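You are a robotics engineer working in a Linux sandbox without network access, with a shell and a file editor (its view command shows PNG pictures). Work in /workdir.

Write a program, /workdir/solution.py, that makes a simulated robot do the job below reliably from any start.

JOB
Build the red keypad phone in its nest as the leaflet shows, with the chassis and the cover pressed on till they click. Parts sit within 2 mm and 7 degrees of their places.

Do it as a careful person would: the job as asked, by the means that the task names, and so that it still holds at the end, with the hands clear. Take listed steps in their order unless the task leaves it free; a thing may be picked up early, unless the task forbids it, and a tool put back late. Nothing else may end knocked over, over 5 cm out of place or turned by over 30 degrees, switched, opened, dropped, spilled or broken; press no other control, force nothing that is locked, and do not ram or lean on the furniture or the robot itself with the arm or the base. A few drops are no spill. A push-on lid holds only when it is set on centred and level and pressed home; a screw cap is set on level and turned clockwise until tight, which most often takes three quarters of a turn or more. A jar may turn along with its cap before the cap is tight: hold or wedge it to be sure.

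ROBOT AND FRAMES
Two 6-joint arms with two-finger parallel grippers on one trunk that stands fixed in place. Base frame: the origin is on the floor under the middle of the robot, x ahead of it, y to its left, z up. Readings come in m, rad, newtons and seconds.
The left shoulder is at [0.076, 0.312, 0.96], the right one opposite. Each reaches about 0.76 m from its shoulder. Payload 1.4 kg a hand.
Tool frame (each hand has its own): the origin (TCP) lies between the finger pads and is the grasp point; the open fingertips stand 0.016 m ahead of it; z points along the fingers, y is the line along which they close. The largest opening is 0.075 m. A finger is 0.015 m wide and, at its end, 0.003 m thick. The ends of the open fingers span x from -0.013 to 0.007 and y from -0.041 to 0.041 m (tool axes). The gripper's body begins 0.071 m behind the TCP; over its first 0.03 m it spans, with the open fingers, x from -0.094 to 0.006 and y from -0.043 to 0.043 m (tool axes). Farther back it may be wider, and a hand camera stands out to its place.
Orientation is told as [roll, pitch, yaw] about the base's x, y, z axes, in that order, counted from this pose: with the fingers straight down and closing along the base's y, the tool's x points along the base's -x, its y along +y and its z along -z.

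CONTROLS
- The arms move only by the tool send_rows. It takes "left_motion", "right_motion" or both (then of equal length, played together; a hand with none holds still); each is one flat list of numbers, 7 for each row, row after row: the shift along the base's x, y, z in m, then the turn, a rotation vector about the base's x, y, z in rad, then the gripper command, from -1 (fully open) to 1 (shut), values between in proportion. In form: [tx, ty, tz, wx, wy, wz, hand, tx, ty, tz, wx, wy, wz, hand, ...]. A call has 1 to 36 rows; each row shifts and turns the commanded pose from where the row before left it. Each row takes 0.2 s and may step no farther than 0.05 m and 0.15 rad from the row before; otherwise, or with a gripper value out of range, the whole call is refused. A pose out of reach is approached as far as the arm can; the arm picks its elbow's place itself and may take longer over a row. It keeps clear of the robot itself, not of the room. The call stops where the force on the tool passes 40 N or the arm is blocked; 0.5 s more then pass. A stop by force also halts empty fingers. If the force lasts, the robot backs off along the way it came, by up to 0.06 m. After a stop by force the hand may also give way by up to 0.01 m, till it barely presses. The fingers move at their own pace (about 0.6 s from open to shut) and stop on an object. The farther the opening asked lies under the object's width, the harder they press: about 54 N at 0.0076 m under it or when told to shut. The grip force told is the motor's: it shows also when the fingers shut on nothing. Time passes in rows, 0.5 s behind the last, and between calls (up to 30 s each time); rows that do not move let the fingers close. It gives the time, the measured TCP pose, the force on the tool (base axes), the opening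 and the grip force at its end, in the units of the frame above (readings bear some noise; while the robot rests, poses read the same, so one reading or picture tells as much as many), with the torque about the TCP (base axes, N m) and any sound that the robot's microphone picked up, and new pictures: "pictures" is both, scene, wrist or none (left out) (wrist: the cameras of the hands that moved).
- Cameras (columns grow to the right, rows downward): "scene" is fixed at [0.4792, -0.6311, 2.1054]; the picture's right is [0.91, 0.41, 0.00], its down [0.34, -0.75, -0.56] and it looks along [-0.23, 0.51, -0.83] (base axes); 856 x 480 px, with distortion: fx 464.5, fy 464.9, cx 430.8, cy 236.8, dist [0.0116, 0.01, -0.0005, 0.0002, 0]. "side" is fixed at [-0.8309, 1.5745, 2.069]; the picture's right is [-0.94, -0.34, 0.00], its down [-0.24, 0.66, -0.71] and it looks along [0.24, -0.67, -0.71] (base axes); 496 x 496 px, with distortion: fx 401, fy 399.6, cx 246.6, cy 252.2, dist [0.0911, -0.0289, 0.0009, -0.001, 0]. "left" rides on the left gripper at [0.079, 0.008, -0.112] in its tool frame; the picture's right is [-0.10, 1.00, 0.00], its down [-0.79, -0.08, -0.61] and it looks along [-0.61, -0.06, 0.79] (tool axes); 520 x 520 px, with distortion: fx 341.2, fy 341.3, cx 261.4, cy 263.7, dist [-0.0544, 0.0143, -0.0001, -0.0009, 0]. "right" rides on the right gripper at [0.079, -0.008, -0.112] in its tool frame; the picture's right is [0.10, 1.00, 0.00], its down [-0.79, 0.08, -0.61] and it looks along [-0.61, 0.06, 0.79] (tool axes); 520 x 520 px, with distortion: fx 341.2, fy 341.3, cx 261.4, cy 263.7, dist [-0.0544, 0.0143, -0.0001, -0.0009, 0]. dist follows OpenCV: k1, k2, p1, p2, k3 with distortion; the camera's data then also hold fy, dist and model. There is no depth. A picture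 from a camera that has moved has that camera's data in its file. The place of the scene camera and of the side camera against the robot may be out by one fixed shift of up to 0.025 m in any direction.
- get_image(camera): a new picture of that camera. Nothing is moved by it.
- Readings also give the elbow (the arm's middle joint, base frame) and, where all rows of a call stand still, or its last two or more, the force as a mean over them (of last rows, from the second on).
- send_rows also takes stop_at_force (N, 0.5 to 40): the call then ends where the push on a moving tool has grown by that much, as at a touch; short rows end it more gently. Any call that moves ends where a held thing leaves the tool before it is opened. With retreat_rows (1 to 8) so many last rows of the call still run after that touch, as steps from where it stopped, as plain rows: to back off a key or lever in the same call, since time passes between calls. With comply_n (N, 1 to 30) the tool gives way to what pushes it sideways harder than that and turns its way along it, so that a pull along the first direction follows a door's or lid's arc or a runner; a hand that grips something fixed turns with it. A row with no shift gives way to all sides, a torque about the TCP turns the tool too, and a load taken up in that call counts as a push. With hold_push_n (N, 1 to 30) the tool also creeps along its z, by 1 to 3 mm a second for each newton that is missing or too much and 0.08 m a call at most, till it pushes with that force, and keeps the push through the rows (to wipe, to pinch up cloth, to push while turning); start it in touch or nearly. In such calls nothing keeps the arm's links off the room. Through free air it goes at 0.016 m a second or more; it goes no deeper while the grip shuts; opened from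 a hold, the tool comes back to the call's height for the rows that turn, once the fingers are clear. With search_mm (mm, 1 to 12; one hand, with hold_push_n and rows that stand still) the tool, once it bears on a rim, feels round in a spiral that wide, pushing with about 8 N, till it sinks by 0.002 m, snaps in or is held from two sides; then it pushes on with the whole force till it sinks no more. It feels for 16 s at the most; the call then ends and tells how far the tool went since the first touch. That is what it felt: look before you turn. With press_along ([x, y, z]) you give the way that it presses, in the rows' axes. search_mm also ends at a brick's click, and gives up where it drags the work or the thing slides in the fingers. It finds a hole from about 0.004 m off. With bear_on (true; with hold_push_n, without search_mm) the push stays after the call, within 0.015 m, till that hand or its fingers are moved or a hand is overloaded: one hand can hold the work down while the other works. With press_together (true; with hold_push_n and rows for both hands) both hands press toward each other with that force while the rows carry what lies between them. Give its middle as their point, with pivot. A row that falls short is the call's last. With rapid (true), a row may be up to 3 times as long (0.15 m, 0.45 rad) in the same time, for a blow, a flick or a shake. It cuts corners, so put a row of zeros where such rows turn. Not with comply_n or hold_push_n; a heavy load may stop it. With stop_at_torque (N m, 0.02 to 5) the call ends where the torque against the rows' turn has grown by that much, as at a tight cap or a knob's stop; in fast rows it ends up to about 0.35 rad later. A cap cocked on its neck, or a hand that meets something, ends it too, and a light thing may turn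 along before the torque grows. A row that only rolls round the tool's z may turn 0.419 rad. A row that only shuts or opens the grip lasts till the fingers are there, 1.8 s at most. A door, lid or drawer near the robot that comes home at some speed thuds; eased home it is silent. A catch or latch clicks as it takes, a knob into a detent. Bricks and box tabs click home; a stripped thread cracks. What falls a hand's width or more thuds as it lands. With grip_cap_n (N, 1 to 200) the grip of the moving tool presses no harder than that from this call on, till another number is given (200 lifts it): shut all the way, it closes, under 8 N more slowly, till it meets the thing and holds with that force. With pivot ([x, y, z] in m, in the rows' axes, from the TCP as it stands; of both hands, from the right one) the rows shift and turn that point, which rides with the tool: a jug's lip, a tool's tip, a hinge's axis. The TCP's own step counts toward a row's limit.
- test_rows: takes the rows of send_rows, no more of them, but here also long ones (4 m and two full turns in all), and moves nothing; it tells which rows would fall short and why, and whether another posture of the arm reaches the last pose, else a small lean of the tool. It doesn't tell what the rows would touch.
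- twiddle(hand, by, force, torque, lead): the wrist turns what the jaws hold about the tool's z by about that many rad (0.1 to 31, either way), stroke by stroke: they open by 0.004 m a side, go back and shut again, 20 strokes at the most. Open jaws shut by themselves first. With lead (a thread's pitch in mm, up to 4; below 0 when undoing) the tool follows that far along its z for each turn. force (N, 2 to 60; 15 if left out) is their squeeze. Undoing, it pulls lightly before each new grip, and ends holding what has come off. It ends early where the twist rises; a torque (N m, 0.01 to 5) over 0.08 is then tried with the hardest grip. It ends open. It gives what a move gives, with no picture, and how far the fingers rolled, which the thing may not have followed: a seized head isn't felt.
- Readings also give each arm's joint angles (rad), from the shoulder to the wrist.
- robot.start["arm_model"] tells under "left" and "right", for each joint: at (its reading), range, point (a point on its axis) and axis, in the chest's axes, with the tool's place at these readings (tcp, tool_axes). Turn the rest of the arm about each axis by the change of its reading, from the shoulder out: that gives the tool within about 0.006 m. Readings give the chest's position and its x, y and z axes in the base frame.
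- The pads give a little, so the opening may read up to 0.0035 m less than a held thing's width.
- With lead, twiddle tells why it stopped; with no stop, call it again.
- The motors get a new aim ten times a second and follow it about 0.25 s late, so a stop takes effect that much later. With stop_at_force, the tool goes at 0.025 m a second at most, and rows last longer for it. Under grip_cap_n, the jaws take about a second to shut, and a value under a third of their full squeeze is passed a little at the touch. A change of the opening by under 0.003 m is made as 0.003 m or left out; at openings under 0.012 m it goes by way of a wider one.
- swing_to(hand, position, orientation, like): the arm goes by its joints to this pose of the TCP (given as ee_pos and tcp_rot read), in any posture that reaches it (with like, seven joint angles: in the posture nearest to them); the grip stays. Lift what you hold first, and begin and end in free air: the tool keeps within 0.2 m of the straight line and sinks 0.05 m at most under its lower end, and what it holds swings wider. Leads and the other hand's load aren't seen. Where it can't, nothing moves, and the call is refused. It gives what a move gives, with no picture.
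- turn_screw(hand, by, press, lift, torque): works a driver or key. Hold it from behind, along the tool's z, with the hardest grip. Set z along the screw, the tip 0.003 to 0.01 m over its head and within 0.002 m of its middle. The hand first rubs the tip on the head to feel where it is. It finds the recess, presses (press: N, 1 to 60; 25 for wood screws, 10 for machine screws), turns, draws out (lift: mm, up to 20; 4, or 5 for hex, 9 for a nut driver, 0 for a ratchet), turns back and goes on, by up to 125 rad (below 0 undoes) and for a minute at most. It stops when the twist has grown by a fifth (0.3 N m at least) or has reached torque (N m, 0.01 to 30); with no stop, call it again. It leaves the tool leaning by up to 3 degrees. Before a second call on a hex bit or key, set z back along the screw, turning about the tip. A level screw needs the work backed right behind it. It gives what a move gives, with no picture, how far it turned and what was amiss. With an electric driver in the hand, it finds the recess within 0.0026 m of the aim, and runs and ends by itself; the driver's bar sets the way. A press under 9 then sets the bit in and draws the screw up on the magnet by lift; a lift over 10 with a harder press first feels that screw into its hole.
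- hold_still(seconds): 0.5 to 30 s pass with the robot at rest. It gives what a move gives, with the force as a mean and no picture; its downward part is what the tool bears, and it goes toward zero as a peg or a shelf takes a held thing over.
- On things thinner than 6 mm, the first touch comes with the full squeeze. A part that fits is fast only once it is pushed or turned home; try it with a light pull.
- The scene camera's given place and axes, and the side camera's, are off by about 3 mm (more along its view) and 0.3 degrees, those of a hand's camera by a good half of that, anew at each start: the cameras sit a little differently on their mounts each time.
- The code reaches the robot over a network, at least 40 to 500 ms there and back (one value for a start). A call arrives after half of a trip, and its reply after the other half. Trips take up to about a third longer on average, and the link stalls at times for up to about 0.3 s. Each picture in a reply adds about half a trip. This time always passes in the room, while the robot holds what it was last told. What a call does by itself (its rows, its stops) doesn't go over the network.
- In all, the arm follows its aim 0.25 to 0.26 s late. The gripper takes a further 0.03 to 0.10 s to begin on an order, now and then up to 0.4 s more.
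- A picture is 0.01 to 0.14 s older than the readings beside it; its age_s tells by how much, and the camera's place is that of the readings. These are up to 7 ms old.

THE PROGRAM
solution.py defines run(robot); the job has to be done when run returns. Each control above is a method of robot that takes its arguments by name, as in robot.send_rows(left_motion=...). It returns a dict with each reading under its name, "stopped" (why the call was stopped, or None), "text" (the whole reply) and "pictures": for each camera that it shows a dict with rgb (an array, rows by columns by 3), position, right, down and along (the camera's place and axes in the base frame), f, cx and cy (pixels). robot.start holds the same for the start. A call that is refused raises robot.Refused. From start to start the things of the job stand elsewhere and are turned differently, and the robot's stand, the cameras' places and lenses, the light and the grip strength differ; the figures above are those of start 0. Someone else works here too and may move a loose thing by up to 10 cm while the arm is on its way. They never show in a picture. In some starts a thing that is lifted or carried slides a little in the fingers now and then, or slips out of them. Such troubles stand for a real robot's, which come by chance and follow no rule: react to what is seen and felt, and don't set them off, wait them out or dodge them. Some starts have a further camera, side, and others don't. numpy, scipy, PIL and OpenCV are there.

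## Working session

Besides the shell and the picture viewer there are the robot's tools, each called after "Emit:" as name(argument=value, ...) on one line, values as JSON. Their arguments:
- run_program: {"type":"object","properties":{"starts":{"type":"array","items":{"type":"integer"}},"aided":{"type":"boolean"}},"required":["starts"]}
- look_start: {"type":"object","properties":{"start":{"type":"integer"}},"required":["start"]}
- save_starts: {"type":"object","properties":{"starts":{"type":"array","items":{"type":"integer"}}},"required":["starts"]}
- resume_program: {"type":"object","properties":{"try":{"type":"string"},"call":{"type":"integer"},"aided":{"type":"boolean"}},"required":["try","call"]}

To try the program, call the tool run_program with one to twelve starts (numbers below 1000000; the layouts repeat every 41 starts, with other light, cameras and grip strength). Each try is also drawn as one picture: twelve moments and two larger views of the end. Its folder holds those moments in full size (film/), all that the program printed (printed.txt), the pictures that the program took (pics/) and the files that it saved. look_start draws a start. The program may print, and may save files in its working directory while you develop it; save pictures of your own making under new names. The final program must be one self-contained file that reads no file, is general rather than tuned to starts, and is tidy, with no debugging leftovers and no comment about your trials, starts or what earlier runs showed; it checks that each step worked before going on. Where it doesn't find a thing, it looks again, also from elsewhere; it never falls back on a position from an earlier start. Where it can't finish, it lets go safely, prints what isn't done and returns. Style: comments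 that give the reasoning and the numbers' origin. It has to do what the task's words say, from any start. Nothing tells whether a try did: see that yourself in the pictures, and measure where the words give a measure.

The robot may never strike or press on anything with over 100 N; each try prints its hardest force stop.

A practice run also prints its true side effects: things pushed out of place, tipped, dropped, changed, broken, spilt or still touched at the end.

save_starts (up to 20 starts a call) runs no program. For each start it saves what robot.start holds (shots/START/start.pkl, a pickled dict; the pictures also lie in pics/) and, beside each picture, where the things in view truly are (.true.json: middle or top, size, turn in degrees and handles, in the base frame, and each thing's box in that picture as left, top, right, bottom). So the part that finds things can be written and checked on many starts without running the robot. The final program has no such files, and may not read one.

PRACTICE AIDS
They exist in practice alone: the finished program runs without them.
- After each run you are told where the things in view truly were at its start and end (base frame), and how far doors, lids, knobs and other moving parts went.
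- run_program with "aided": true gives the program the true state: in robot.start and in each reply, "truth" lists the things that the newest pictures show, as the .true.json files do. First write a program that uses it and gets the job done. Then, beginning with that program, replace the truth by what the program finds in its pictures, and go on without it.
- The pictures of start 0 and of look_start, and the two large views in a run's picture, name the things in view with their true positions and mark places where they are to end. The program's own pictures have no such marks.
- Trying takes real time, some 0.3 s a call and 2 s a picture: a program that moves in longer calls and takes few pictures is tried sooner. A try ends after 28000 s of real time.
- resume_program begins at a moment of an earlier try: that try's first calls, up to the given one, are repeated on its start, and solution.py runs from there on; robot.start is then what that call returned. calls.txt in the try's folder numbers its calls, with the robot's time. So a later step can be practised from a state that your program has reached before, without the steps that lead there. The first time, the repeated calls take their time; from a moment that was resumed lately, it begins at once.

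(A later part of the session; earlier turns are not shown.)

View /workdir/runs/061_start527/film.png

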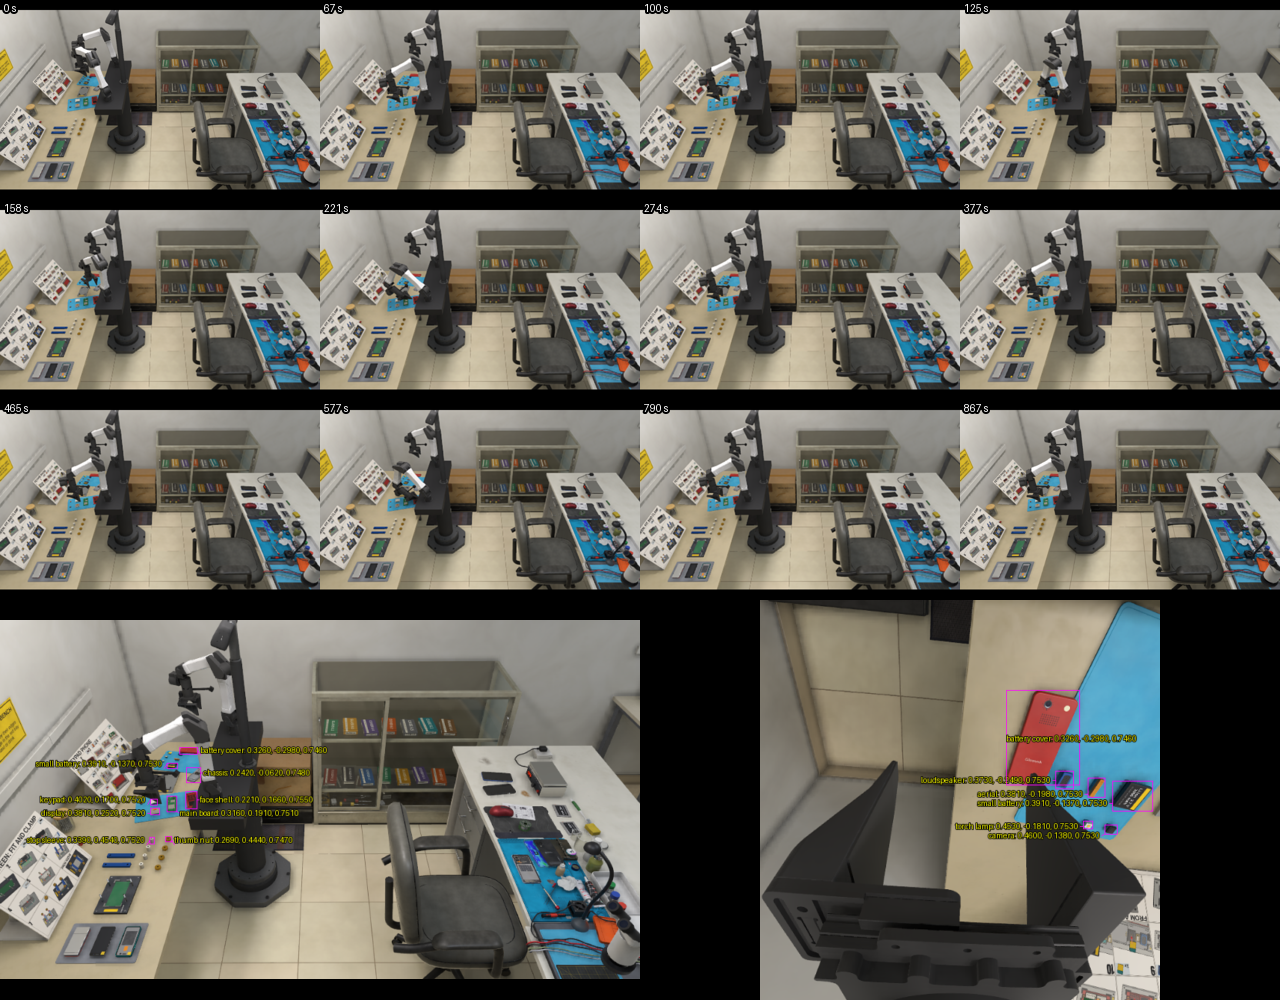

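```bash
cd /workdir && cat src/70_job.py src/90_run.py
```

```text
# ----------------------------------------------------------------- the job

SEATED = (0.3, 0.3, 0, 0, 0, 0.4)       # a part has some play in its seat, and so has the phone in the nest
JUST_LEFT = (1, 1, 1.5, 2, 2, 2)        # in its seat or aslant on a wall
HELD = (0.25, 0.2, 1, 2, 3, 2)          # along and across the jaws: a part slides down in them, or pivots between them
SIDES = ((1, 0), (-1, 0), (0, 1), (0, -1))
PECKS = 6
FAVOUR = 0.05                           # the share of its edges by which two fits of one part differ by chance
PATIENCE = 4200                         # s: 15 steps of 2 minutes each, and as much again and more for retries
CLICK_TRAVEL = 0.7                      # mm that the chassis and the cover sink as they click
CLICK_PUSH = 34                         # N: push fits take up to 30 N, and the robot stops itself at 40


def in_jaws(grip, sizes):
    """The sizes of three shifts and three turns, changed between the jaws' axes and those of the held part."""
    return np.array(sizes)[[1, 0, 2, 4, 3, 5]] if grip.yaw % 180 else np.array(sizes)


class Job:
    """Picking, placing and pressing, each checked by the hand's camera."""

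    def __init__(self, robot):
        self.world, self.doubtful = World(robot), set()
        self.arm, self.grip = self.world.arms['right'], None

    def seat_of(self, step):
        return self.world[step.host].frame @ flat_pose(*np.array(step.seat) * MM)

    def miss_of(self, step):
        """The part's place against its seat: shifts in mm and turns in degrees."""
        return step_between(self.seat_of(step), self.world[step.part].frame) / UNITS

    def pick(self, step, grip, exact):
        """Take the part; if exact, only at the grip's height."""
        world, arm, part = self.world, grip.arm, self.world[step.part]
        root = part.chain()[-1]

        def look():
            edges = world.look(arm, root, part)
            share, alike = edges.agreement(part)[0], resemblance(edges.view, world.known, part)
            note('pick ', arm.miss(part.frame @ grip.hold), edges.agreement(part), alike)
            # Fingers close beside a small part hide most of its edges, but not its colour.
            if alike < (0.25 if share > 0.3 else 0.6):
                raise Lost(part)

        world.make_way(arm)
        world.attend(arm, root)
        opening = min(grip.width + 0.012, FULL_OPENING)
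        arm.travel(raised(part.frame @ grip.hold, 0.025), opening)
        look()
        if not arm.clears_body(part.frame @ grip.hold):
            raise Trouble(f'the {part.name} lies too near the robot')
        arm.adjust(raised(part.frame @ grip.hold, part.shape.high[0, 2] + (2 - min(step.tip, 0)) * MM))
        look()
        thin, narrow = step.tip < 0, min(grip.width + 7 * MM, FULL_OPENING - 3.3 * MM)
        centred = inverse(grip.hold)[1, 3]
        for attempt in range(6 if exact else 4):
            if exact:
                arm.reach(part.frame @ grip.hold, (2, 1.2, 2))
                for least in (5, 2, 2):
                    arm.settle(part.frame @ grip.hold, narrow, (1.2, 1.0, 0.7), least)
                    look()
                    if (np.abs(arm.miss(part.frame @ grip.hold)) < (2.2, 2, 1.3)).all():
                        break
                if (np.abs(arm.miss(part.frame @ grip.hold)) > 4).any():
                    break
            else:
                # Where the ground is near, the fingertips simply go down till they meet it.
                for _ in range(3):
                    arm.reach(raised(part.frame @ grip.hold, -(FETCH_TIP + 0.7 + attempt) * MM), (1.2, 1.4, 0.5), 6)
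                    arm.relax()
                    look()
                    if np.abs(arm.miss(part.frame @ grip.hold)[:2]).max() < 2.2:
                        break
            # The jaws press with some 5 N for each mm that they are told to shut under a part's width. Told no more
            # than is needed, they can't flip a part or sweep it away if they get a poor hold.
            height, lying, unsure = arm.hand.place[2, 3], part.place, part.doubt / UNITS
            arm.fingers(grip.width - (step.squeeze / 5 + (0.2 if thin else 1)) * MM, 6, grip_cap_n=step.squeeze)
            # The jaws centre the part and lift it a little, the more if the hand has risen as they shut.
            # A thin part often jumps up with one edge as they touch.
            rise, held = max(0, arm.hand.place[2, 3] - height) / MM, inverse(arm.hand.place) @ part.frame
            held[1, 3] = centred
            doubt = in_jaws(grip, (0.5, 1.5, 0.7 + rise / 2, 8, 1, 1) if thin else (0.4, 1, 0.7 + rise / 2, 1, 1, 2))
            # Where its height was not known, neither was its place along the line of sight.
            if unsure[2] > 0.5 and not thin:
                doubt = np.maximum(doubt, unsure)
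            part.lay(raised(arm.hand.place @ held, (0.3 + rise / 2) * MM), doubt, part.host)
            edges = world.look(arm, root, part)
            held = inverse(arm.hand.place) @ part.frame
            off = step_between(inverse(grip.hold), held) / UNITS
            slant = abs(in_jaws(grip, step_between(lying, part.place))[3]) * grip.width / MM if thin else 0
            note('held ', off, 'slant', slant, edges.agreement(part), 'opening', (arm.opening - grip.width) / MM, arm.reply[arm.side + '_grip_force'], truth(part))
            level = -grip.leeway[0] < off[2] - slant / 2 < grip.leeway[1] + 0.1 * attempt
            # At these forces the pads give by less than 2 mm; jaws that have met nothing stop as told, with no force.
            gripped = -2.2 * MM < arm.opening - grip.width < 0.8 * MM and arm.reply[arm.side + '_grip_force'] > 2
            if gripped and slant < 2.2 + 0.5 * attempt and (level or not exact):
                held[1, 3] = centred
                part.put(held, in_jaws(grip, HELD), arm.hand)
                arm.load, arm.load_width = part, arm.opening
                return
            arm.fingers(narrow if exact else opening, 3)
            part.put(lying, np.maximum(unsure, (1, 1, 0.1, 0.1, 0.1, 3)), part.host)
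            look()
        raise Trouble(f'the fingers get no hold on the {part.name}')

    def swing(self, part):
        """Push a part round with the shut fingertips, if it lies too near or too far for the fingers to close across it."""
        world, root = self.world, part.chain()[-1]
        for arm in world.arms.values():
            world.make_way(arm)
        self.arm, way, after = plan_swing(world, part)
        arm, planned = self.arm, inverse(part.frame)
        note('swing', arm.side, way[0][:3, 3] / MM, way[-1][:3, 3] / MM, turn_of(way[0][:3, :3] @ DOWN) / DEG, after[:2, 3] / MM, yaw_of(after) / DEG, truth(part))
        world.attend(arm, root)
        arm.travel(raised(way[-1], 0.03), 0)
        # So near the trunk the robot's base may hide the part, whose place is known from the last search.
        with suppress(Lost):
            world.look(arm, root, part)
        shift = part.frame @ planned
        arm.reach(raised(shift @ way[0], 0.012), (2, 2, 2), 4)
        for frame in way[:2]:
            arm.reach(shift @ frame, (2.5, 2.5, 1.5), 3)
        for frame in way[2:]:
            # Bearing down would pin the part to the ground, so the hand gives way upward.
            arm.adjust(raised(shift @ frame, max(0, (arm.read - arm.aim)[2, 3] - 3 * MM)), pictures='none')
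            note('  at ', arm.miss(shift @ frame), (arm.aim - arm.read)[:3, 3] / MM)
        arm.adjust(raised(shift @ way[-3], 0.03), pictures='none')
        part.lay(shift @ after, FALLEN, part.host)
        world.refind(arm, part)
        note('swung', part.frame[:3, 3] / MM, yaw_of(part.frame) / DEG, truth(part))

    def let_go(self, arm, place, doubt, host):
        """Open the fingers a little and rise clear of the part."""
        part, arm.load = arm.load, None
        part.lay(place, doubt, host)
        arm.fingers(arm.load_width + 0.0055, 3, pictures='none')
        arm.rise(0.018, pictures='none')

    def set_down(self, arm, stage):
        """Leave the held part on the bench by the nest, for another grip."""
        world, part, nest = self.world, arm.load, self.world['nest']
        world.attend(arm, nest)
        arm.travel(raised(stage, 0.018) @ inverse(part.place))
        # The hand may hide the nest here; it can do without, as the bench is found by touch.
        with suppress(Lost):
            world.look(arm, nest, part)
        for depth in np.arange(3, 16, 3) * MM:
            arm.adjust(raised(stage, -depth) @ inverse(part.place), pictures='none')
            note('stage', step_between(stage, part.frame) / UNITS, truth(part))
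            if part.frame[2, 3] > BENCH_Z - depth + 2.5 * MM:
                break
        arm.relax()
        self.let_go(arm, flat_pose(*part.frame[:2, 3], BENCH_Z, yaw_of(part.frame)), (2, 2, 0.3, 0.3, 0.3, 5), nest)
        arm.fingers(min(arm.opening + 0.02, FULL_OPENING), 2)
        if is_large(part):
            world.set_apart(part, part.frame)
        else:
            world.look(arm, nest, part)
            note('staged', step_between(part.expected, part.place) / UNITS, truth(part))
            part.put(part.place, (1.5, 1.5, 0.1, 0.1, 0.1, 3), nest)

    def insert(self, step, arm):
        """Lower the held part into its seat and let go; True if it was seen to sink in.

        The soft arm comes down up to 1 mm off its aim, and a pocket has 0.6 mm of play.
        So a part that stays on the wall is lifted, looked at and lowered anew.
        """
        world, part, nest = self.world, arm.load, self.world['nest']

        # The chassis clears the corners of the board by 0.3 mm only, so it comes down nearly true to that.
        shift = 0.7 * self.miss_of(BOARD) * UNITS * [1, 1, 0, 0, 0, 1] * (step.part == 'chassis')

        def goal(height):
            return raised(nudged(self.seat_of(step), shift), height * MM) @ inverse(part.place)

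        def look():
            world.look(arm, nest, part)
            note('insert', self.miss_of(step), 'slid', step_between(part.expected, part.place) / UNITS, truth(part))
            return self.miss_of(step) - shift / UNITS

        world.attend(arm, nest)
        arm.travel(goal(18))
        look()
        arm.reach(goal(11), (1.5, 1.5, 3), 3)
        # Beside a small part the fingertips come to stand on the pocket's wall; pictures tell heights to 0.9 mm.
        standing = 0 if is_large(part) else step.wall - arm.fingertips(inverse(part.place))[:, 2].min() / MM
        deep = np.clip(standing + 0.9, 1.2, step.wall - 0.6)
        for peck in range(PECKS):
            for _ in range(3):
                arm.reach(goal(step.wall + 2.5 - min(step.tip, 0)), (0.7, 0.7, 1.2), 20)
                if np.abs(look()[:2]).max() < 1.4:
                    break
            arm.lower(goal(0), deep)
            if step.part == 'chassis':
                arm.stir(goal(0))
            miss = look()
            note('down ', self.miss_of(step), truth(part))
            aside = np.abs(miss[:2]).max() + abs(miss[5]) * DEG * part.shape.size.max() / 4 / MM
            # Nothing stops the cover from sinking a little off its place, where it wouldn't click.
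            sank = miss[2] < deep and aside < (1.1 + 0.15 * peck if step.part == 'battery cover' else 1.8)
            # If it twice rests high yet true to its seat, it is the fingers that keep it up.
            if sank or (peck and aside < 0.3 + 0.15 * peck and miss[2] < step.wall + 2):
                break
        arm.relax()
        self.let_go(arm, raised(part.frame, -miss[2] * MM), JUST_LEFT, world[step.host])
        return sank

    def drop_in(self, step, arm):
        """Hold the card just over its holder and let it fall the last 4 mm: the fingers don't fit in."""
        world, part, nest = self.world, arm.load, self.world['nest']

        def goal(clearance):
            hand = self.seat_of(step) @ inverse(part.place)
            return raised(hand, self.seat_of(step)[2, 3] + (step.wall + clearance) * MM - arm.fingertips(hand)[:, 2].min())

        world.attend(arm, nest)
        arm.travel(goal(14))
        world.look(arm, nest, part)
        arm.reach(goal(3), (1, 1, 1), 2)
        # The holder leaves 0.5 mm of play, and the hand comes to rest that near in one step of ten.
        for within in np.linspace(0.3, 0.8, 14):
            world.look(arm, nest, part)
            miss = self.miss_of(step)
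            note('hover', miss, arm.miss(goal(1.6)), 'slid', step_between(part.expected, part.place) / UNITS, truth(part))
            if np.abs(miss[:2]).max() < within + 0.05 and abs(miss[5]) < 3 * within and arm.miss(goal(1.6))[2] < 2:
                break
            arm.reach(goal(1.6), (within, within, 1.5), 80)
        self.let_go(arm, raised(part.frame, -miss[2] * MM), JUST_LEFT, world[step.host])

    def side_views(self, step, part):
        """Two views of a seat, a third of a turn apart: one alone can't tell a raised part from a shifted one."""
        world, views = self.world, []
        # The fingertips pass 10 mm over the part, even if it lies on a wall.
        spot = raised(self.seat_of(step), max(0.02, SHAPES[step.part].size[2] + (step.wall + 10) * MM))
        # A change of hands takes time, so it has to save more than 10 degrees of lean.
        arm = self.arm = min(world.arms.values(), key=lambda arm: outlooks(arm, spot)[0] + 15 * (arm is not self.arm))
        world.make_way(arm)
        world.attend(arm, world['nest'])
        frames = outlooks(arm, spot)[1]
        for frame in sorted(frames, key=lambda frame: abs(wrapped(yaw_of(frame) - yaw_of(arm.read)))):
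            # If the nest can't be made out from one place, it may be from a little higher.
            for height in (0, 0.015):
                arm.travel(raised(frame, height), FULL_OPENING)
                with suppress(Lost):
                    views.append(world.look(arm, world['nest'], part).view.pin(world[step.host]))
                    break
        if not views:
            raise Lost(world['nest'])
        return views

    def is_seated(self, step, views, favour):
        """Tell whether the part lies flat in its seat, or aslant on a wall; a slant has to fit better by the favour."""
        world, part, seat = self.world, self.world[step.part], flat_pose(*np.array(step.seat) * MM)
        size, wall = part.shape.size[:2], step.wall * MM
        ways = [seat] + [nudged(seat, np.r_[1.3 * MM * x, 1.3 * MM * y, wall / 2, np.arcsin(wall / size[::-1] * [y, -x]), 0])
                         for x, y in SIDES]
        # The errors of models and fits grow with a part's size; a small part's rim is true to 0.3 mm.
        trials, slack = [], np.interp(size.max(), [0.02, 0.12], [0.3, 0.8])
        for number, way in enumerate(ways):
            part.put(way, (1, 1, 0.1 + 0.4 * slack, *(slack * MM / size[::-1] / DEG), 3), world[step.host])
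            slide_to_fit(views, world.known, part)
            found = fit_views(views, world.known, [part], (3.01, 2.5, 2), [part], 0.6)
            trials.append((np.mean([edges.agreement(part, 0.6)[0] for edges in found] or 0) + favour * (number == 0), part.place))
        share, place = max(trials, key=lambda trial: trial[0])
        part.put(place, (1.5, 1.5, 0.7, 3, 3, 4), part.host)
        miss, alike = self.miss_of(step), max(resemblance(view, world.known, part) for view in views)
        # How high its highest corner is, less the 0.3 degrees that a fit's tilt may be out.
        lift = miss[2] + np.maximum(np.abs(miss[[4, 3]]) - 0.3, 0) * DEG @ size / 2 / MM
        note('rest ', miss, 'lift', lift, np.array([trial[0] for trial in trials]) * 10, alike, truth(part))
        if share < 0.3 or alike < 0.25:
            raise Lost(part)
        if lift > 0.55 * step.wall or np.abs(miss[:2]).max() > 1.6 or abs(miss[5]) > 6:
            return False
        part.put(seat @ flat_pose(*miss[:2] * MM, 0, miss[5] * DEG), SEATED, part.host)
        return True

    def touch(self, arm, axes, point):
        """Shut the fingers and set their tips lightly on a point."""
        nest = self.world['nest']
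        spot = inverse(nest.frame) @ pose(axes, point - fingertip(axes))
        arm.travel(raised(nest.frame @ spot, 0.014), pictures='none')
        arm.fingers(0, 6, grip_cap_n=20)
        with suppress(Lost):
            self.world.look(arm, nest)
        arm.reach(raised(nest.frame @ spot, 0.003), (1.2, 1.2, 1.5))
        arm.adjust(raised(nest.frame @ spot, -0.002), pictures='none')
        note('touch', arm.miss(nest.frame @ spot))

    def nudge(self, step, side):
        """Push a part that lies aslant on a wall off it; side (x, y) tells which. False if out of reach.

        A fingertip on its top would slide sooner than the part, and an upright finger would stop
        at the wall. Leaning, the fingers' flat ends make a ramp that reaches over the wall.
        """
        world, part, nest = self.world, self.world[step.part], self.world['nest']
        half, heading = np.abs(side) @ part.shape.size[:2] / 2, np.arctan2(-side[1], -side[0])
        # The ramp's foot goes 2 mm lower than the raised edge, so the ramp meets it 5.5 mm ahead.
        level = part.shape.high[0, 2] + (step.wall - 2) * MM
        start = half + (max(0, self.miss_of(step)[:2] @ side) + 8) * MM

        def ramp(axes, distance, height=0.0):
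            return self.seat_of(step) @ pose(axes, [*np.multiply(side, distance), level + height] - fingertip(axes))

        # Toward the robot that lean is often out of reach; there the slanting backs of the shut fingers serve.
        wide, ways = np.clip(np.abs(side[::-1]) @ part.shape.size[:2] - 0.005, 0, 0.03), []
        stances = (0, 20), (180, -20), (25, -25), (-25, -25), (40, -25), (-40, -25)
        for other, (yaw, lean) in product(world.arms.values(), stances):
            axes = tool_axes(heading + yaw * DEG, lean * DEG)
            room = min(0.15, *(other.room(ramp(axes, *at), 0.4) for at in ((start, 0.045), (0, 0))))
            if room > 0.03:
                ways.append((room + 0.05 * (other is self.arm) - abs(np.sin(yaw * DEG)) / 2, other, axes, wide * (lean != -25)))
        if not ways:
            return False
        _, arm, axes, opening = max(ways, key=lambda way: way[0])
        self.arm = arm
        world.make_way(arm)
        world.attend(arm, nest)
        arm.travel(ramp(axes, start, 0.016), opening)
        world.look(arm, nest)
        arm.reach(ramp(axes, start, 0.004), (1.5, 1.5, 1.5))
        arm.fingers(None, 1)
        world.look(arm, nest)
        arm.reach(ramp(axes, start), (1.2, 0.9, 0.7), 20)
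        note('ramp', np.array(side), arm.side, arm.miss(ramp(axes, start)), truth(part))
        for _ in range(12):
            arm.creep(ramp(axes, half - 0.002))
            note('  at ', step_between(ramp(axes, half), arm.hand.place)[3:] / DEG, arm.miss(ramp(axes, half)), np.array(arm.reply[arm.side + '_force']))
            if abs(arm.miss(ramp(axes, half - 0.002))[0]) < 3:
                break
        arm.relax()
        arm.adjust(ramp(axes, start, 0.005), pictures='none')
        arm.rise(0.018, pictures='none')
        return True

    def press(self, step):
        """Press a part with the shut fingertips, harder and harder; True if it clicks and stays down."""
        world, part = self.world, self.world[step.part]
        self.choose_grip(step, self.seat_of(step))
        arm = self.arm
        world.attend(arm, world['nest'])
        arm.sounds.clear()
        # First over the card holder, which is nearest to the middle, then toward each end.
        for along in (-2.7, -30, 30):
            self.touch(arm, (part.frame @ self.grip.hold)[:3, :3], apply(part.frame, [along * MM, 0, part.shape.size[2]]))
            start, push = arm.aim, 0
            while not arm.sounds and push < CLICK_PUSH and start[2, 3] - arm.aim[2, 3] < 0.14:
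                # The arm gives about 2 mm for each newton, so these steps come up to the push from below.
                deeper = raised(arm.aim, -np.clip((CLICK_PUSH + 1 - push) * 1.5 * MM, 0.004, 0.016))
                reply = arm.send(line(arm.aim, deeper, 0.008) + [deeper] * 2, pictures='none')
                push = np.inf if reply['stopped'] else reply[arm.side + '_force'][2]
                note('push ', push, (start - arm.aim)[2, 3] / MM)
            arm.send(line(arm.aim, raised(start, 0.025), 0.02), pictures='none')
            arm.strain = np.zeros(6)
            if arm.sounds:
                break
        arm.fingers(FULL_OPENING, 3, pictures='none')
        note('pressed', arm.sounds, truth(part))
        # Over a part that stands proud it may click, but pops off again once the push is gone.
        if not arm.sounds or 'pop' in arm.sounds:
            return False
        part.put(flat_pose(0, 0, (step.seat[2] - CLICK_TRAVEL) * MM), SEATED, part.host)
        return True

    def see_home(self, step, sank):
        """Check a part that has been let go at its seat, and nudge it in if need be; True if it lies there."""
        part, tried = self.world[step.part], []
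        # A thin part is hard to take out again, so it is nudged for longer; what sits over the phone is set on anew.
        nudges = 0 if step.part in CLICKING else 2 if step.tip > 0 else 6
        for done in range(nudges + 1):
            # A part that was seen to sink in most likely lies flat, and all the more one that has been nudged.
            if self.is_seated(step, self.side_views(step, part), FAVOUR * ((1 if sank else 0.4) + done * (step.tip > 0))):
                return True
            # It is on the wall that it is shifted toward and that it rises toward.
            miss = self.miss_of(step)
            toward = miss[:2] + np.array([-miss[4], miss[3]]) * DEG * part.shape.size[:2] / (step.wall * MM)
            for side in sorted(SIDES, key=lambda side: 0.5 * tried.count(side) - toward @ side) * (done < nudges):
                tried.append(side)
                if self.nudge(step, side):
                    break
        # If it hasn't stirred for pushes from all sides, more likely the pictures err than that it is caught.
        if step.tip < 0 and np.abs(miss[:2]).max() < 2.5:
            self.doubtful.add(step.part)
            part.put(flat_pose(*np.array(step.seat) * MM), SEATED, part.host)
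            return True
        return False

    def choose_grip(self, step, place):
        """Settle on the best grip for the part at this place on the phone."""
        self.grip = next((grip for grip in fitting_grips(self.world, step, place) if allowed(self.world, grip, place)), self.grip)
        self.arm = self.grip.arm
        self.world.make_way(self.arm)

    def is_home(self, step):
        """Whether a part that lies about at its seat is in it, or can be nudged in."""
        miss = self.miss_of(step)
        return np.abs(miss[:2]).max() < 4 and abs(miss[5]) < 15 and self.see_home(step, sank=False)

    def fit_part(self, step, failed):
        """One try at bringing a part from where it lies into its seat; True if it lies there afterwards."""
        part, (grip, stage) = self.world[step.part], plan(self.world, step, self.seat_of(step), failed)
        if grip is None and not is_large(part):
            raise Trouble(f'no grip takes the {part.name} where it lies')
        if grip is None:
            self.swing(part)
            return False
        self.arm, self.grip = grip.arm, grip
        note('grip', *name_of(grip), 'direct' if stage is None else 'staged')
        failed.append(name_of(grip))
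        # Fingers that go down too far beside a part on a riser or on the phone would take that along.
        free = crowding(self.world, part, grip, part.frame) < CLEAR_BELOW
        self.pick(step, grip, exact=free or (stage is None and step.tip > 0))
        failed.clear()
        if stage is not None:
            self.set_down(grip.arm, stage)
            return False
        return self.see_home(step, sank=(self.drop_in if step is CARD else self.insert)(step, grip.arm))

    def unload(self, arm):
        if arm.load:
            places = sorted(stages(self.world, arm.load), key=lambda stage: awkwardness(self.grip, stage))
            self.set_down(arm, next((stage for stage in places if allowed(self.world, self.grip, stage)), places[0]))

    def take_off(self, step):
        """Bring a part from the phone to the bench, unless it has fallen there already."""
        if np.abs(self.miss_of(step)[:2]).max() < 45:
            self.choose_grip(step, self.world[step.part].frame)
            self.pick(step, self.grip, exact=True)
            self.unload(self.arm)
        return True

    def recover(self, step, trouble):
        """Get the hand clear and empty, and find again what was lost."""
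        world, arm = self.world, self.arm
        note('TROUBLE', trouble, truth(world[step.part]))
        print(f'Trying the {step.part} again, as {trouble}.')
        self.unload(arm)
        arm.rise(0.02, pictures='none')
        if isinstance(trouble, Lost) and trouble.thing.name in KITS:
            world.find(trouble.thing, [], [arm])
        if isinstance(trouble, Lost) and trouble.thing is world[step.part]:
            world.refind(arm, trouble.thing)

    def persist(self, step, action):
        """Repeat an action till it succeeds, whatever happens to the part; it is told if the part's place is news."""
        trouble = None
        for attempt in range(10):
            if self.arm.reply['clock'] > PATIENCE:
                raise Trouble('the job has taken too long')
            try:
                if trouble:
                    self.recover(step, trouble)
                news, trouble = attempt == 0 or isinstance(trouble, Lost), None
                if action(news):
                    return
            except Trouble as new_trouble:
                if trouble and not isinstance(new_trouble, Lost):
                    raise
                trouble = new_trouble
        raise trouble or Trouble(f'the {step.part} does not go into its seat')

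    def seat(self, step):
        """Get a part into its seat from wherever it lies. One that has slipped over it may well have fallen in."""
        failed = []
        self.persist(step, lambda news: news and self.is_home(step) or self.fit_part(step, failed))

    def dismount(self, step):
        """Take a part off the phone again, so that those under it can be looked at afresh."""
        part = self.world[step.part]
        part.put(part.place, JUST_LEFT, part.host)
        self.persist(step, lambda news: self.take_off(step))
        self.doubtful -= {under.part for under in COVERED[step.part]}

    def check_under(self, step):
        """Look once more at the parts that this one will cover, and see to any that doesn't lie flat."""
        suspects = [under for under in COVERED[step.part] if under.part not in self.doubtful]
        with suppress(Lost):
            views = self.side_views(step, None)
            for under in list(suspects):
                with suppress(Lost):
                    if self.is_seated(under, views, FAVOUR):
                        suspects.remove(under)
        for under in suspects:
            note('suspect', under.part)
            self.world[under.part].put(flat_pose(*np.array(under.seat) * MM), JUST_LEFT, self.world[under.host])
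            self.seat(under)

    def assemble(self, step):
        """Do one step of the leaflet. What won't stay pressed on comes off again, and the parts under it are seen to."""
        for tries_left in reversed(range(4)):
            if step.part in COVERED:
                self.check_under(step)
            self.seat(step)
            if step.part not in CLICKING or self.press(step):
                return
            if tries_left:
                self.dismount(step)
            # The board hides four parts, and one that is out of its pocket lifts it by too little to show.
            if step.part == 'chassis' and tries_left == 2:
                self.dismount(BOARD)
                self.assemble(BOARD)
        raise Trouble(f'the {step.part} does not click home')

    def withdraw(self):
        """Leave nothing in the fingers, and take both hands away from the work."""
        world = self.world
        for action, arm in product((self.unload, world.make_way), world.arms.values()):
            try:
                action(arm)
            except Exception as reason:
                print(f'The hands may not be clear, as {reason}.')


def run(robot):
    job, to_do = Job(robot), list(STEPS)
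    try:
        job.world.survey()
        while to_do:
            job.assemble(to_do[0])
            print(f'Fitted the {to_do[0].part}.')
            del to_do[0]
        print('The phone is built; the chassis and the cover have clicked home.')
    # Whatever has ended the work, the hands still have to be emptied and taken clear.
    except Exception as reason:
        print(f'Not finished, as {reason}. Not fitted: {", ".join(step.part for step in to_do)}.')
    if job.doubtful:
        print(f'Not seen to lie flat: {", ".join(sorted(job.doubtful))}.')
    job.withdraw()
```

```bash
cd /workdir && cat src/60_plan.py | sed -n 1,260p; grep -n -A22 'def clears_body' src/40_arm.py
```

```text
# ---------------------------------------------------------------- planning

Step = namedtuple('Step', 'part host seat wall tip across squeeze')
# The leaflet's steps in order. seat: the part's place in its host (mm). wall: how high the walls
# or pins that guide it stand over the seat. tip: the fingertips' height over its underside, chosen
# to clear these walls. across: the axes along which the fingers have room beside it. squeeze: in N.
STEPS = [
    Step('face shell', 'nest', (0, 0, 7.6), 3.8, 1.0, 'y', 20),
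    Step('microphone', 'face shell', (53.7, 0, 1.7), 2.3, 2.3, 'xy', 15),
    Step('earpiece', 'face shell', (-52.9, 0, 1.7), 2.3, 2.3, 'xy', 15),
    Step('keypad', 'face shell', (23.8, 0, 1.7), 2.3, 2.3, 'y', 15),
    Step('display', 'face shell', (-23.5, 0, 1.7), 2.3, 2.3, 'y', 15),
    Step('main board', 'face shell', (0, 0, 6.3), 3, -1.6, 'y', 15),
    Step('chassis', 'face shell', (0, 0, 5), 2.8, 2.0, 'y', 25),
    Step('vibration motor', 'chassis', (-17.8, 0, 7.05), 3, 2.6, 'y', 15),
    Step('torch lamp', 'chassis', (-50.8, 15.6, 7.05), 3, 2.8, 'xy', 15),
    Step('camera', 'chassis', (-50.8, -8, 7.05), 3, 2.8, 'x', 15),
    Step('aerial', 'chassis', (53.4, 0, 7.05), 3, 2.8, 'xy', 15),
    Step('loudspeaker', 'chassis', (-33, 0, 7.05), 3, 2.8, 'y', 15),
    Step('test card', 'chassis', (-2, 0, 10.55), 1.5, -4.5, 'xy', 14),
    Step('small battery', 'chassis', (28, 0, 7.05), 3, 2.8, 'y', 20),
    Step('battery cover', 'chassis', (0, 0, 9), 3, 2.0, 'y', 25),
]
BOARD, CARD = STEPS[5], STEPS[12]
CLICKING = ('chassis', 'battery cover')
# The steps whose parts lie in sight until this part covers them.
COVERED = {'main board': STEPS[1:5], 'chassis': [BOARD], 'battery cover': STEPS[7:14]}
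LEANS = (0, 5, -5, 10, -10, 15, 20, -20, 25, 30, 35, 40, 45)
ROLLS = (3, -3, 6, -6, 9, -9, 12, -12)  # degrees; beyond 12 the upper finger would pass over the card
FETCH_TIP = 0.5                         # mm, as tip above, for a grip that only brings a part to the bench
RISER_TIP = 2.3                         # mm, the same for a narrow part on its riser
CLEAR_BELOW = -1.5                      # mm: with the ground lower than this under a part's sides, it lies free
DETOUR_COST = 1.5                       # as much as a lean of 18 degrees
SWING = 45 * DEG                        # how far one push turns a part that no grip reaches
# hold: the hand's frame in the part's. leeway: how much higher and lower (mm) the fingers may come to hold it.
# The hand leans about the line along which its fingers close, and rolls that line out of level.
Grip = namedtuple('Grip', 'arm hold width yaw lean leeway roll', defaults=[0])
# The free bench, in x and y from the nest, which is fixed on it: up to its edges, the leaflet and the next kit.
FREE_BENCH = np.array([[-0.234, -0.4], [0.185, 0.4]])


def hold_on(shape, yaw, lean, tip):
    """The hand's frame in a part's frame, with the fingers' patch of contact at the part's middle."""
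    x, z = (values.ravel() for values in np.meshgrid(np.arange(-20, 6.1, 0.2), np.arange(FINGER_END, 0, -0.2)))
    # The inner face of a finger: a straight front edge, a flat end and a slanting back edge.
    face = np.c_[x, 0 * x, z][x > -6.3 - 0.73 * (FINGER_END - z)] * MM
    axes = tool_axes(yaw, lean)
    face = face @ axes.T
    lift = tip - face[:, 2].min()
    touching = (face[:, 2] + lift >= 0) & (face[:, 2] + lift <= shape.high[0, 2])
    return pose(axes, [*-face[touching, :2].mean(0), lift])


def grips_on(shape, arms, across, tip, leeway):
    """All the ways to hold a part; at yaw 0 the fingers close along its y."""
    return [Grip(arm, hold_on(shape, yaw * DEG, lean * DEG, tip * MM), shape.size[int(yaw % 180 == 0)], yaw, lean, leeway)
            for lean in LEANS for yaw in (0, 90, 180, 270) for arm in arms
            if 'xy'[yaw % 180 == 0] in across and shape.size[int(yaw % 180 == 0)] < FULL_OPENING - 0.01]


def card_grips(world):
    """The ways to hold the card. Each degree of roll lets the hand take it by its ends 3 mm farther off."""
    level = grips_on(SHAPES[CARD.part], world.arms.values(), CARD.across, CARD.tip, (2.2, 2.5))
    # Rolled, the lower finger has to stay off the mat, and the upper one has less to spare.
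    return level + [grip._replace(hold=pose(turn([roll * DEG, 0, 0]), [0, 0, 0.1 * abs(roll) * MM]) @ grip.hold,
                                  leeway=(2.2 - 0.15 * abs(roll), 2.5), roll=roll)
                    for grip in level for roll in ROLLS if grip.yaw % 180 == 0 and grip.lean in (0, 10, -10, 20, -20)]


def shield_grips(world):
    """The ways to hold the board by its larger shield, which stands 2 mm over it."""
    board = SHAPES['main board']
    shield = Shape(slab(*(board.high - board.low)[1, :2] / MM, 0, 2, STEEL))
    return [grip._replace(hold=flat_pose(*board.middle[1], board.high[0, 2]) @ grip.hold)
            for grip in grips_on(shield, world.arms.values(), 'xy', FETCH_TIP, (1, 1))]


def awkwardness(grip, *places, bend=STEADY_BEND):
    """How poor a grip is for a part at these places: a lean narrows both the hold and the view."""
    room = 1
    for place in places:
        end = place @ grip.hold
        room = min(room, grip.arm.room(end, bend))
        if room < 0.07 or grip.arm.room(raised(end, TRAVEL_Z + 0.005 - end[2, 3]), bend - 0.3) < 0.07:
            return np.inf
    return (grip.lean / 15) ** 2 + (grip.roll / 8) ** 2 + 0.1 / room


def ranked(grips, *places, bend=STEADY_BEND):
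    """The grips that reach all the places, as (cost, grip), best first."""
    costs = [(awkwardness(grip, *places, bend=bend), grip) for grip in grips]
    return sorted((entry for entry in costs if entry[0] < np.inf), key=lambda entry: entry[0])


def fitting_grips(world, step, seat):
    """The grips with which a part can be put into its seat, best first."""
    # Too high, the fingers hold too little of a part; too low, they stand on the walls of its seat.
    grips = grips_on(SHAPES[step.part], world.arms.values(), step.across, step.tip, (1, 1.6))
    return [grip for _, grip in ranked(card_grips(world) if step is CARD else grips, seat)]


def allowed(world, grip, *places):
    world.make_way(grip.arm)
    return grip.arm.clears_body(*[place @ grip.hold for place in places])


def crowding(world, part, grip, place):
    """How high (mm) over the lower edges of a part at this place the ground is where the open fingers must go."""
    # A card that has shifted on its riser is pushed back by the fingers, which come down 3.5 mm from it.
    gaps = np.linspace(3.5 if part.name == CARD.part else 1, 8, 5) * MM
    along, gap, side = (values.ravel() for values in np.meshgrid(np.linspace(-7, 7, 6) * MM, gaps, (-1, 1)))
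    edges, spots = (apply(place @ flat_pose(0, 0, 0, grip.yaw * DEG), np.c_[along, side * (grip.width / 2 + out), 0 * along])
                    for out in (0, gap))
    return (heights(world.besides(part), spots) - edges[:, 2]).max() / MM


def hemmed_in(world, part, grip, place):
    """Whether a large part lies so close to something that less than 3 mm of its side is free."""
    return is_large(part) and crowding(world, part, grip, place) > max(part.shape.high[0, 2] / MM - 3, 1)


def fetching_grips(world, part, place, across='xy'):
    """The grips (cost, grip) that only have to lift the part from this place, best first."""
    grips = grips_on(part.shape, world.arms.values(), across, FETCH_TIP, (2.2, 4))
    # Under a narrow part the riser is less than 3 mm narrower, which the pads take up: gripped too, it would bring the mat along.
    grips = [grip._replace(hold=hold_on(part.shape, grip.yaw * DEG, grip.lean * DEG, RISER_TIP * MM), leeway=(1, 1.6))
             if grip.width < 0.02 and crowding(world, part, grip, place) < CLEAR_BELOW else grip for grip in grips]
    # The fingers have more room beside a large part, so the arm may be less steady.
    grips = ranked(grips, place, bend=0.4 if is_large(part) else STEADY_BEND)
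    return sorted(((0.15 * cost + max(0, crowding(world, part, grip, place)), grip) for cost, grip in grips
                   if not hemmed_in(world, part, grip, place)), key=lambda entry: entry[0])[:10]


def astray(world, points):
    """How far each point lies outside the free bench."""
    low, high = world['nest'].frame[:2, 3] + FREE_BENCH
    return np.maximum(low - points[..., :2], points[..., :2] - high).max(-1)


def stages(world, part):
    """For twelve turns of the part, the place nearest to the nest's front with room for it and the fingers."""
    length, width = sorted(part.shape.size[:2])[::-1]
    spine = np.linspace(-0.5, 0.5, 5)[:, None] * (length - width) * np.eye(3)[part.shape.size[:2].argmax()]
    spots = np.stack(np.meshgrid(np.arange(0.25, 0.55, 0.01), np.arange(-0.4, 0.4, 0.01), BENCH_Z), -1).reshape(-1, 3)
    spots = spots[np.linalg.norm(spots - world['nest'].frame[:3, 3] + [0.07, 0, 0], axis=1).argsort()]
    for yaw in np.arange(12) * 30 * DEG:
        points = spots[:, None] + apply(flat_pose(0, 0, 0, yaw), spine)
        clear = astray(world, points).max(1) < -width / 2 - 0.01
        for thing in world.besides(part):
            beyond = np.abs(apply(inverse(thing.frame), points)[..., :2]) - thing.shape.size[:2] / 2
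            clear &= np.linalg.norm(np.maximum(beyond, 0), axis=2).min(1) > width / 2 + 0.02
        if clear.any():
            yield flat_pose(*spots[clear.argmax()], yaw)


def detours(world, step, fitting, seat):
    """The ways (cost, grip, stage, later grip) of bringing a part to its seat by way of the bench."""
    part = world[step.part]
    # At its seat the fingers have room only where they had it to put the part in.
    at_seat = np.linalg.norm(step_between(seat, part.frame) / UNITS / [4, 4, 8, 99, 99, 20]) < 1
    fetching = fetching_grips(world, part, part.frame, step.across if at_seat else 'xy')
    for stage in stages(world, part):
        way = np.linalg.norm((stage - seat)[:2, 3])
        for later_cost, later in ranked(fitting[:4], stage, seat)[:2]:
            for cost, grip in fetching:
                yield DETOUR_COST + cost + 0.15 * awkwardness(grip, stage) + later_cost + 2 * way, grip, stage, later


def plan(world, step, seat, failed):
    """The grip for the part where it lies, and where to put it down for a better one (None: straight to its seat).

    failed lists the names of the grips that have been tried in vain at this place. If no grip reaches, both are None.
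    """
    def price(option):
        return option[0] + 2 * failed.count(name_of(option[1]))

    def options():
        part, fitting = world[step.part], fitting_grips(world, step, seat)
        fallen = part.doubt[2] > 0.5 * MM
        # The card flips far more easily between its sides than between its ends, which are worth a straighter elbow.
        direct = [(cost + 6 * (step is CARD and grip.yaw % 180 > 0), grip, None, None)
                  for cost, grip in ranked(fitting, part.frame, seat, bend=0.62 if step is CARD else STEADY_BEND)
                  if not hemmed_in(world, part, grip, part.frame)]
        # What is thin can be taken by its edges only where they lie free.
        if step.tip < 0:
            ways = [option for option in direct if crowding(world, part, option[1], part.frame) < CLEAR_BELOW]
            if step is BOARD and fallen:
                ways += [(cost + DETOUR_COST, grip, None, None) for cost, grip in ranked(shield_grips(world), part.frame, seat)]
            yield from sorted(ways, key=price)
            return
        # A small part that has fallen goes by the bench in any case: there it lies flat and at a known height.
        if fallen and not is_large(part):
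            direct = []
        yield from sorted((option for option in direct if price(option) < DETOUR_COST), key=price)
        yield from sorted(direct + list(detours(world, step, fitting, seat)), key=price)[:40]

    lying = world[step.part].frame
    for cost, grip, stage, later in options():
        if cost < np.inf and (allowed(world, grip, lying, seat) if stage is None
                              else allowed(world, grip, lying, stage) and allowed(world, later, stage, seat)):
            return grip, stage
    return None, None


def outlooks(arm, spot):
    """The cost and the poses of the hand with its fingertips at a spot, turned 60 degrees to either side if it reaches."""
    for swing, lean in product((60, 45, 30), (10, 20, 30, 40)):
        turns = [tool_axes(arm.heading(spot) + side * swing * DEG, lean * DEG) for side in (-1, 1)]
        frames = [pose(axes, spot[:3, 3] - fingertip(axes)) for axes in turns]
        if all(arm.room(raised(frame, max(0, TRAVEL_Z - frame[2, 3])), 0.3) > 0.05 for frame in frames):
            return lean - swing, frames
    return np.inf, frames


def swung(part, pivot, angle):
    """The part's frame after a turn about the point that lies so far along its x."""
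    middle = apply(part.frame, [pivot, 0, 0])
    return flat_pose(*middle, angle) @ flat_pose(*-middle) @ part.frame


def swings(world, part):
    """The ways (cost, contact, pivot, angle) of pushing one end of a part round the other, toward where a grip reaches it."""
    length, width = part.shape.size[:2]
    # The grid is widened by the room that the fingers need afterwards.
    grid = top_grid(part, 9) * [1, 1.4, 0]
    for end, side, offset in product((-1, 1), (-1, 1), (0.2, 0.38)):
        # Pushed at e from its middle, a slab turns about a point 0.08 L^2 / e to the other side.
        pivot, angle = -end * length * 0.08 / offset, -end * side * SWING
        points = np.array([apply(swung(part, pivot, angle * share), grid) for share in (0.5, 1)]).reshape(-1, 3)
        in_the_way = heights(world.besides(part), points) - points[:, 2] - MM
        blocked = np.maximum(in_the_way, 0.5 * astray(world, points)).clip(0, 6 * MM)
        # What stands near the pivot only turns the part; what stands before the finger is pushed along.
        cost = 10 * np.mean(blocked / MM * np.tile((grid[:, 0] - pivot) / length * 2, 2) ** 2)
        # A part may lag behind the push, so it should be in reach before the end; else a second swing is needed.
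        places = [(share, swung(part, pivot, share * angle)) for share in (0.75, 1.3)]
        # If it stays out of reach, the swing should at least bring it nearer to the middle of the bench.
        gain = abs(part.frame[0, 3] - world['nest'].frame[0, 3]) - abs(places[0][1][0, 3] - world['nest'].frame[0, 3])
        then = next((share + 0.3 * price for share, place in places
                     for price, grip in fetching_grips(world, part, place) if allowed(world, grip, place)),
                    3 - 30 * gain if gain > 0.01 else None)
        if then is not None:
            yield cost + then, np.array([end * offset * length, side * width / 2, part.shape.high[0, 2] - 3 * MM]), pivot, angle


def plan_swing(world, part):
    """The arm, the hand's way and the part's place afterwards, for the best swing that a hand can make."""
    # At best the fingertips come down 12 mm clear of the part; if they can't, on its rim or on its top.
    options = sorted(product(swings(world, part), (12, 6, 0, -6, -14, -22)), key=lambda option: option[0][0] - 0.08 * option[1])
    for (_, contact, pivot, angle), behind in options:
        tips = [apply(part.frame, contact + [0, np.sign(contact[1]) * gap * MM, 0]) for gap in (behind + 7, behind, behind - 5)]
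        tips = np.array(tips + [apply(swung(part, pivot, angle * share), contact) for share in np.linspace(0.1, 1, 11)])
        if (heights(world.besides(part), tips) > tips[:, 2]).any():
            continue
        for lean, arm in product((0, 10, -10, 20, -20, 30, -30, 40, -40, 45), world.arms.values()):
            axes = tool_axes(0, lean * DEG)
            way = [pose(axes, tip - fingertip(axes)) for tip in tips[1:]]
            if (min(arm.room(frame, 0.45) for frame in way[::4]) > 0.03 and arm.room(raised(way[-1], 0.05), 0.3) > 0.02
                    and arm.clears_body(way[0], way[-1])):
166:    def clears_body(self, *targets):
167-        """Whether the robot lets the arm go to these true poses, and 8 mm nearer to its trunk."""
168-        aims, joints = [], self.joints
169-        for target in targets:
170-            inward = target[:3, 3] * [-1, -1, 0]
171-            end = self.solve(self.read_of(flat_pose(*0.008 * inward / np.linalg.norm(inward)) @ target))
172-            if end is None:
173-                return False
174-            aims += [self.forward(joints + (end - joints) * share)[0] for share in (1 / 3, 2 / 3, 1)]
175-            joints = end
176-        return 'body' not in self.robot.test_rows(**self.rows(aims)[0])['text']
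177-
178-    def view(self):
179-        if self.side not in self.reply['pictures']:
180-            self.fingers(None, 1)
181-        picture = self.reply['pictures'].get(self.side) or self.robot.get_image(camera=self.side)['pictures'][self.side]
182-        view = View(picture, self.camera, self.opening)
183-        view.cast, view.read = self.cast, self.read
184-        return view
185-
186-    def route(self, target):
187-        """Frames up to the travel height, across by the joints, and down to the true pose target."""
188-        end = self.read_of(target)
```

View /workdir/runs/061_start533/film.png

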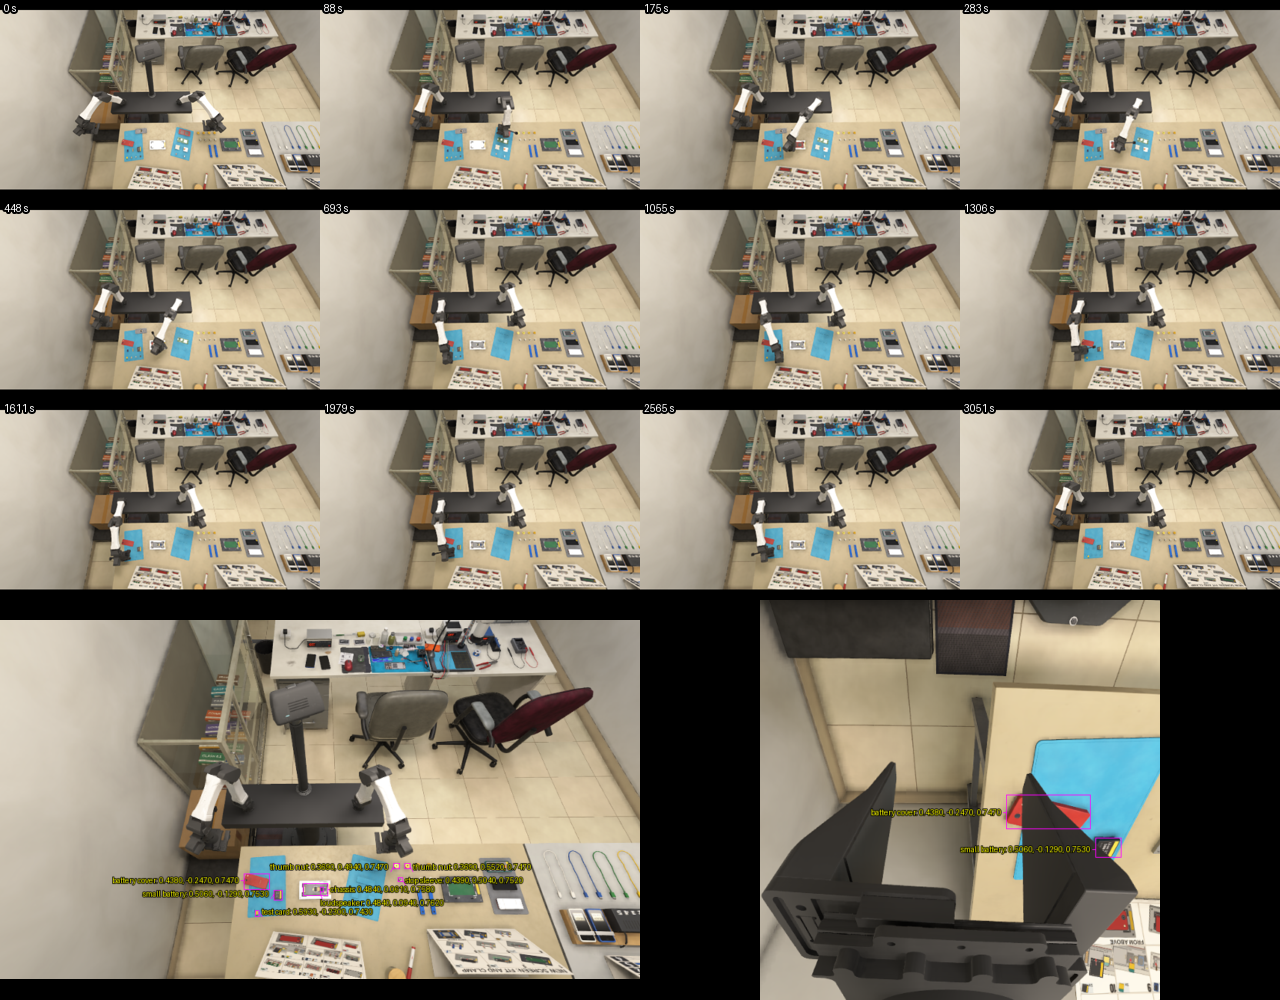

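```bash
cd /workdir && grep -v test_rows runs/061_start527/calls.txt | sed -n 1,45p | cut -c1-120; sed -n 10,24p runs/061_start527/calls.txt | cut -c1-100
```

```text
1 4.1 s send_rows
2 7.0 s send_rows
3 9.6 s send_rows
4 12.0 s send_rows
5 25.4 s send_rows
6 29.2 s send_rows
7 31.3 s send_rows
8 33.4 s send_rows
9 66.9 s send_rows
11 71.7 s send_rows
12 74.2 s send_rows
14 78.2 s send_rows
25 88.2 s send_rows
124 124.7 s send_rows
125 126.6 s send_rows
126 132.9 s send_rows
127 134.5 s send_rows
128 135.8 s send_rows
129 137.4 s send_rows
130 138.7 s send_rows
131 140.1 s send_rows
132 141.4 s send_rows
133 142.7 s send_rows
134 144.1 s send_rows
135 145.5 s send_rows
136 146.8 s send_rows
137 148.4 s send_rows
138 150.2 s send_rows
139 151.9 s send_rows
140 154.9 s send_rows
142 158.5 s send_rows
147 169.2 s send_rows
271 214.3 s send_rows
272 216.8 s send_rows
273 219.2 s send_rows
274 221.1 s send_rows
275 226.4 s send_rows
276 228.0 s send_rows
277 229.2 s send_rows
278 230.8 s send_rows
279 231.9 s send_rows
280 233.1 s send_rows
281 234.3 s send_rows
282 235.5 s send_rows
283 236.7 s send_rows
10 67.1 s test_rows
11 71.7 s send_rows
12 74.2 s send_rows
13 76.0 s test_rows
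14 78.2 s send_rows
15 79.2 s test_rows
16 79.5 s test_rows
17 80.0 s test_rows
18 80.2 s test_rows
19 80.5 s test_rows
20 83.1 s test_rows
21 83.4 s test_rows
22 83.7 s test_rows
23 84.0 s test_rows
24 84.3 s test_rows
```

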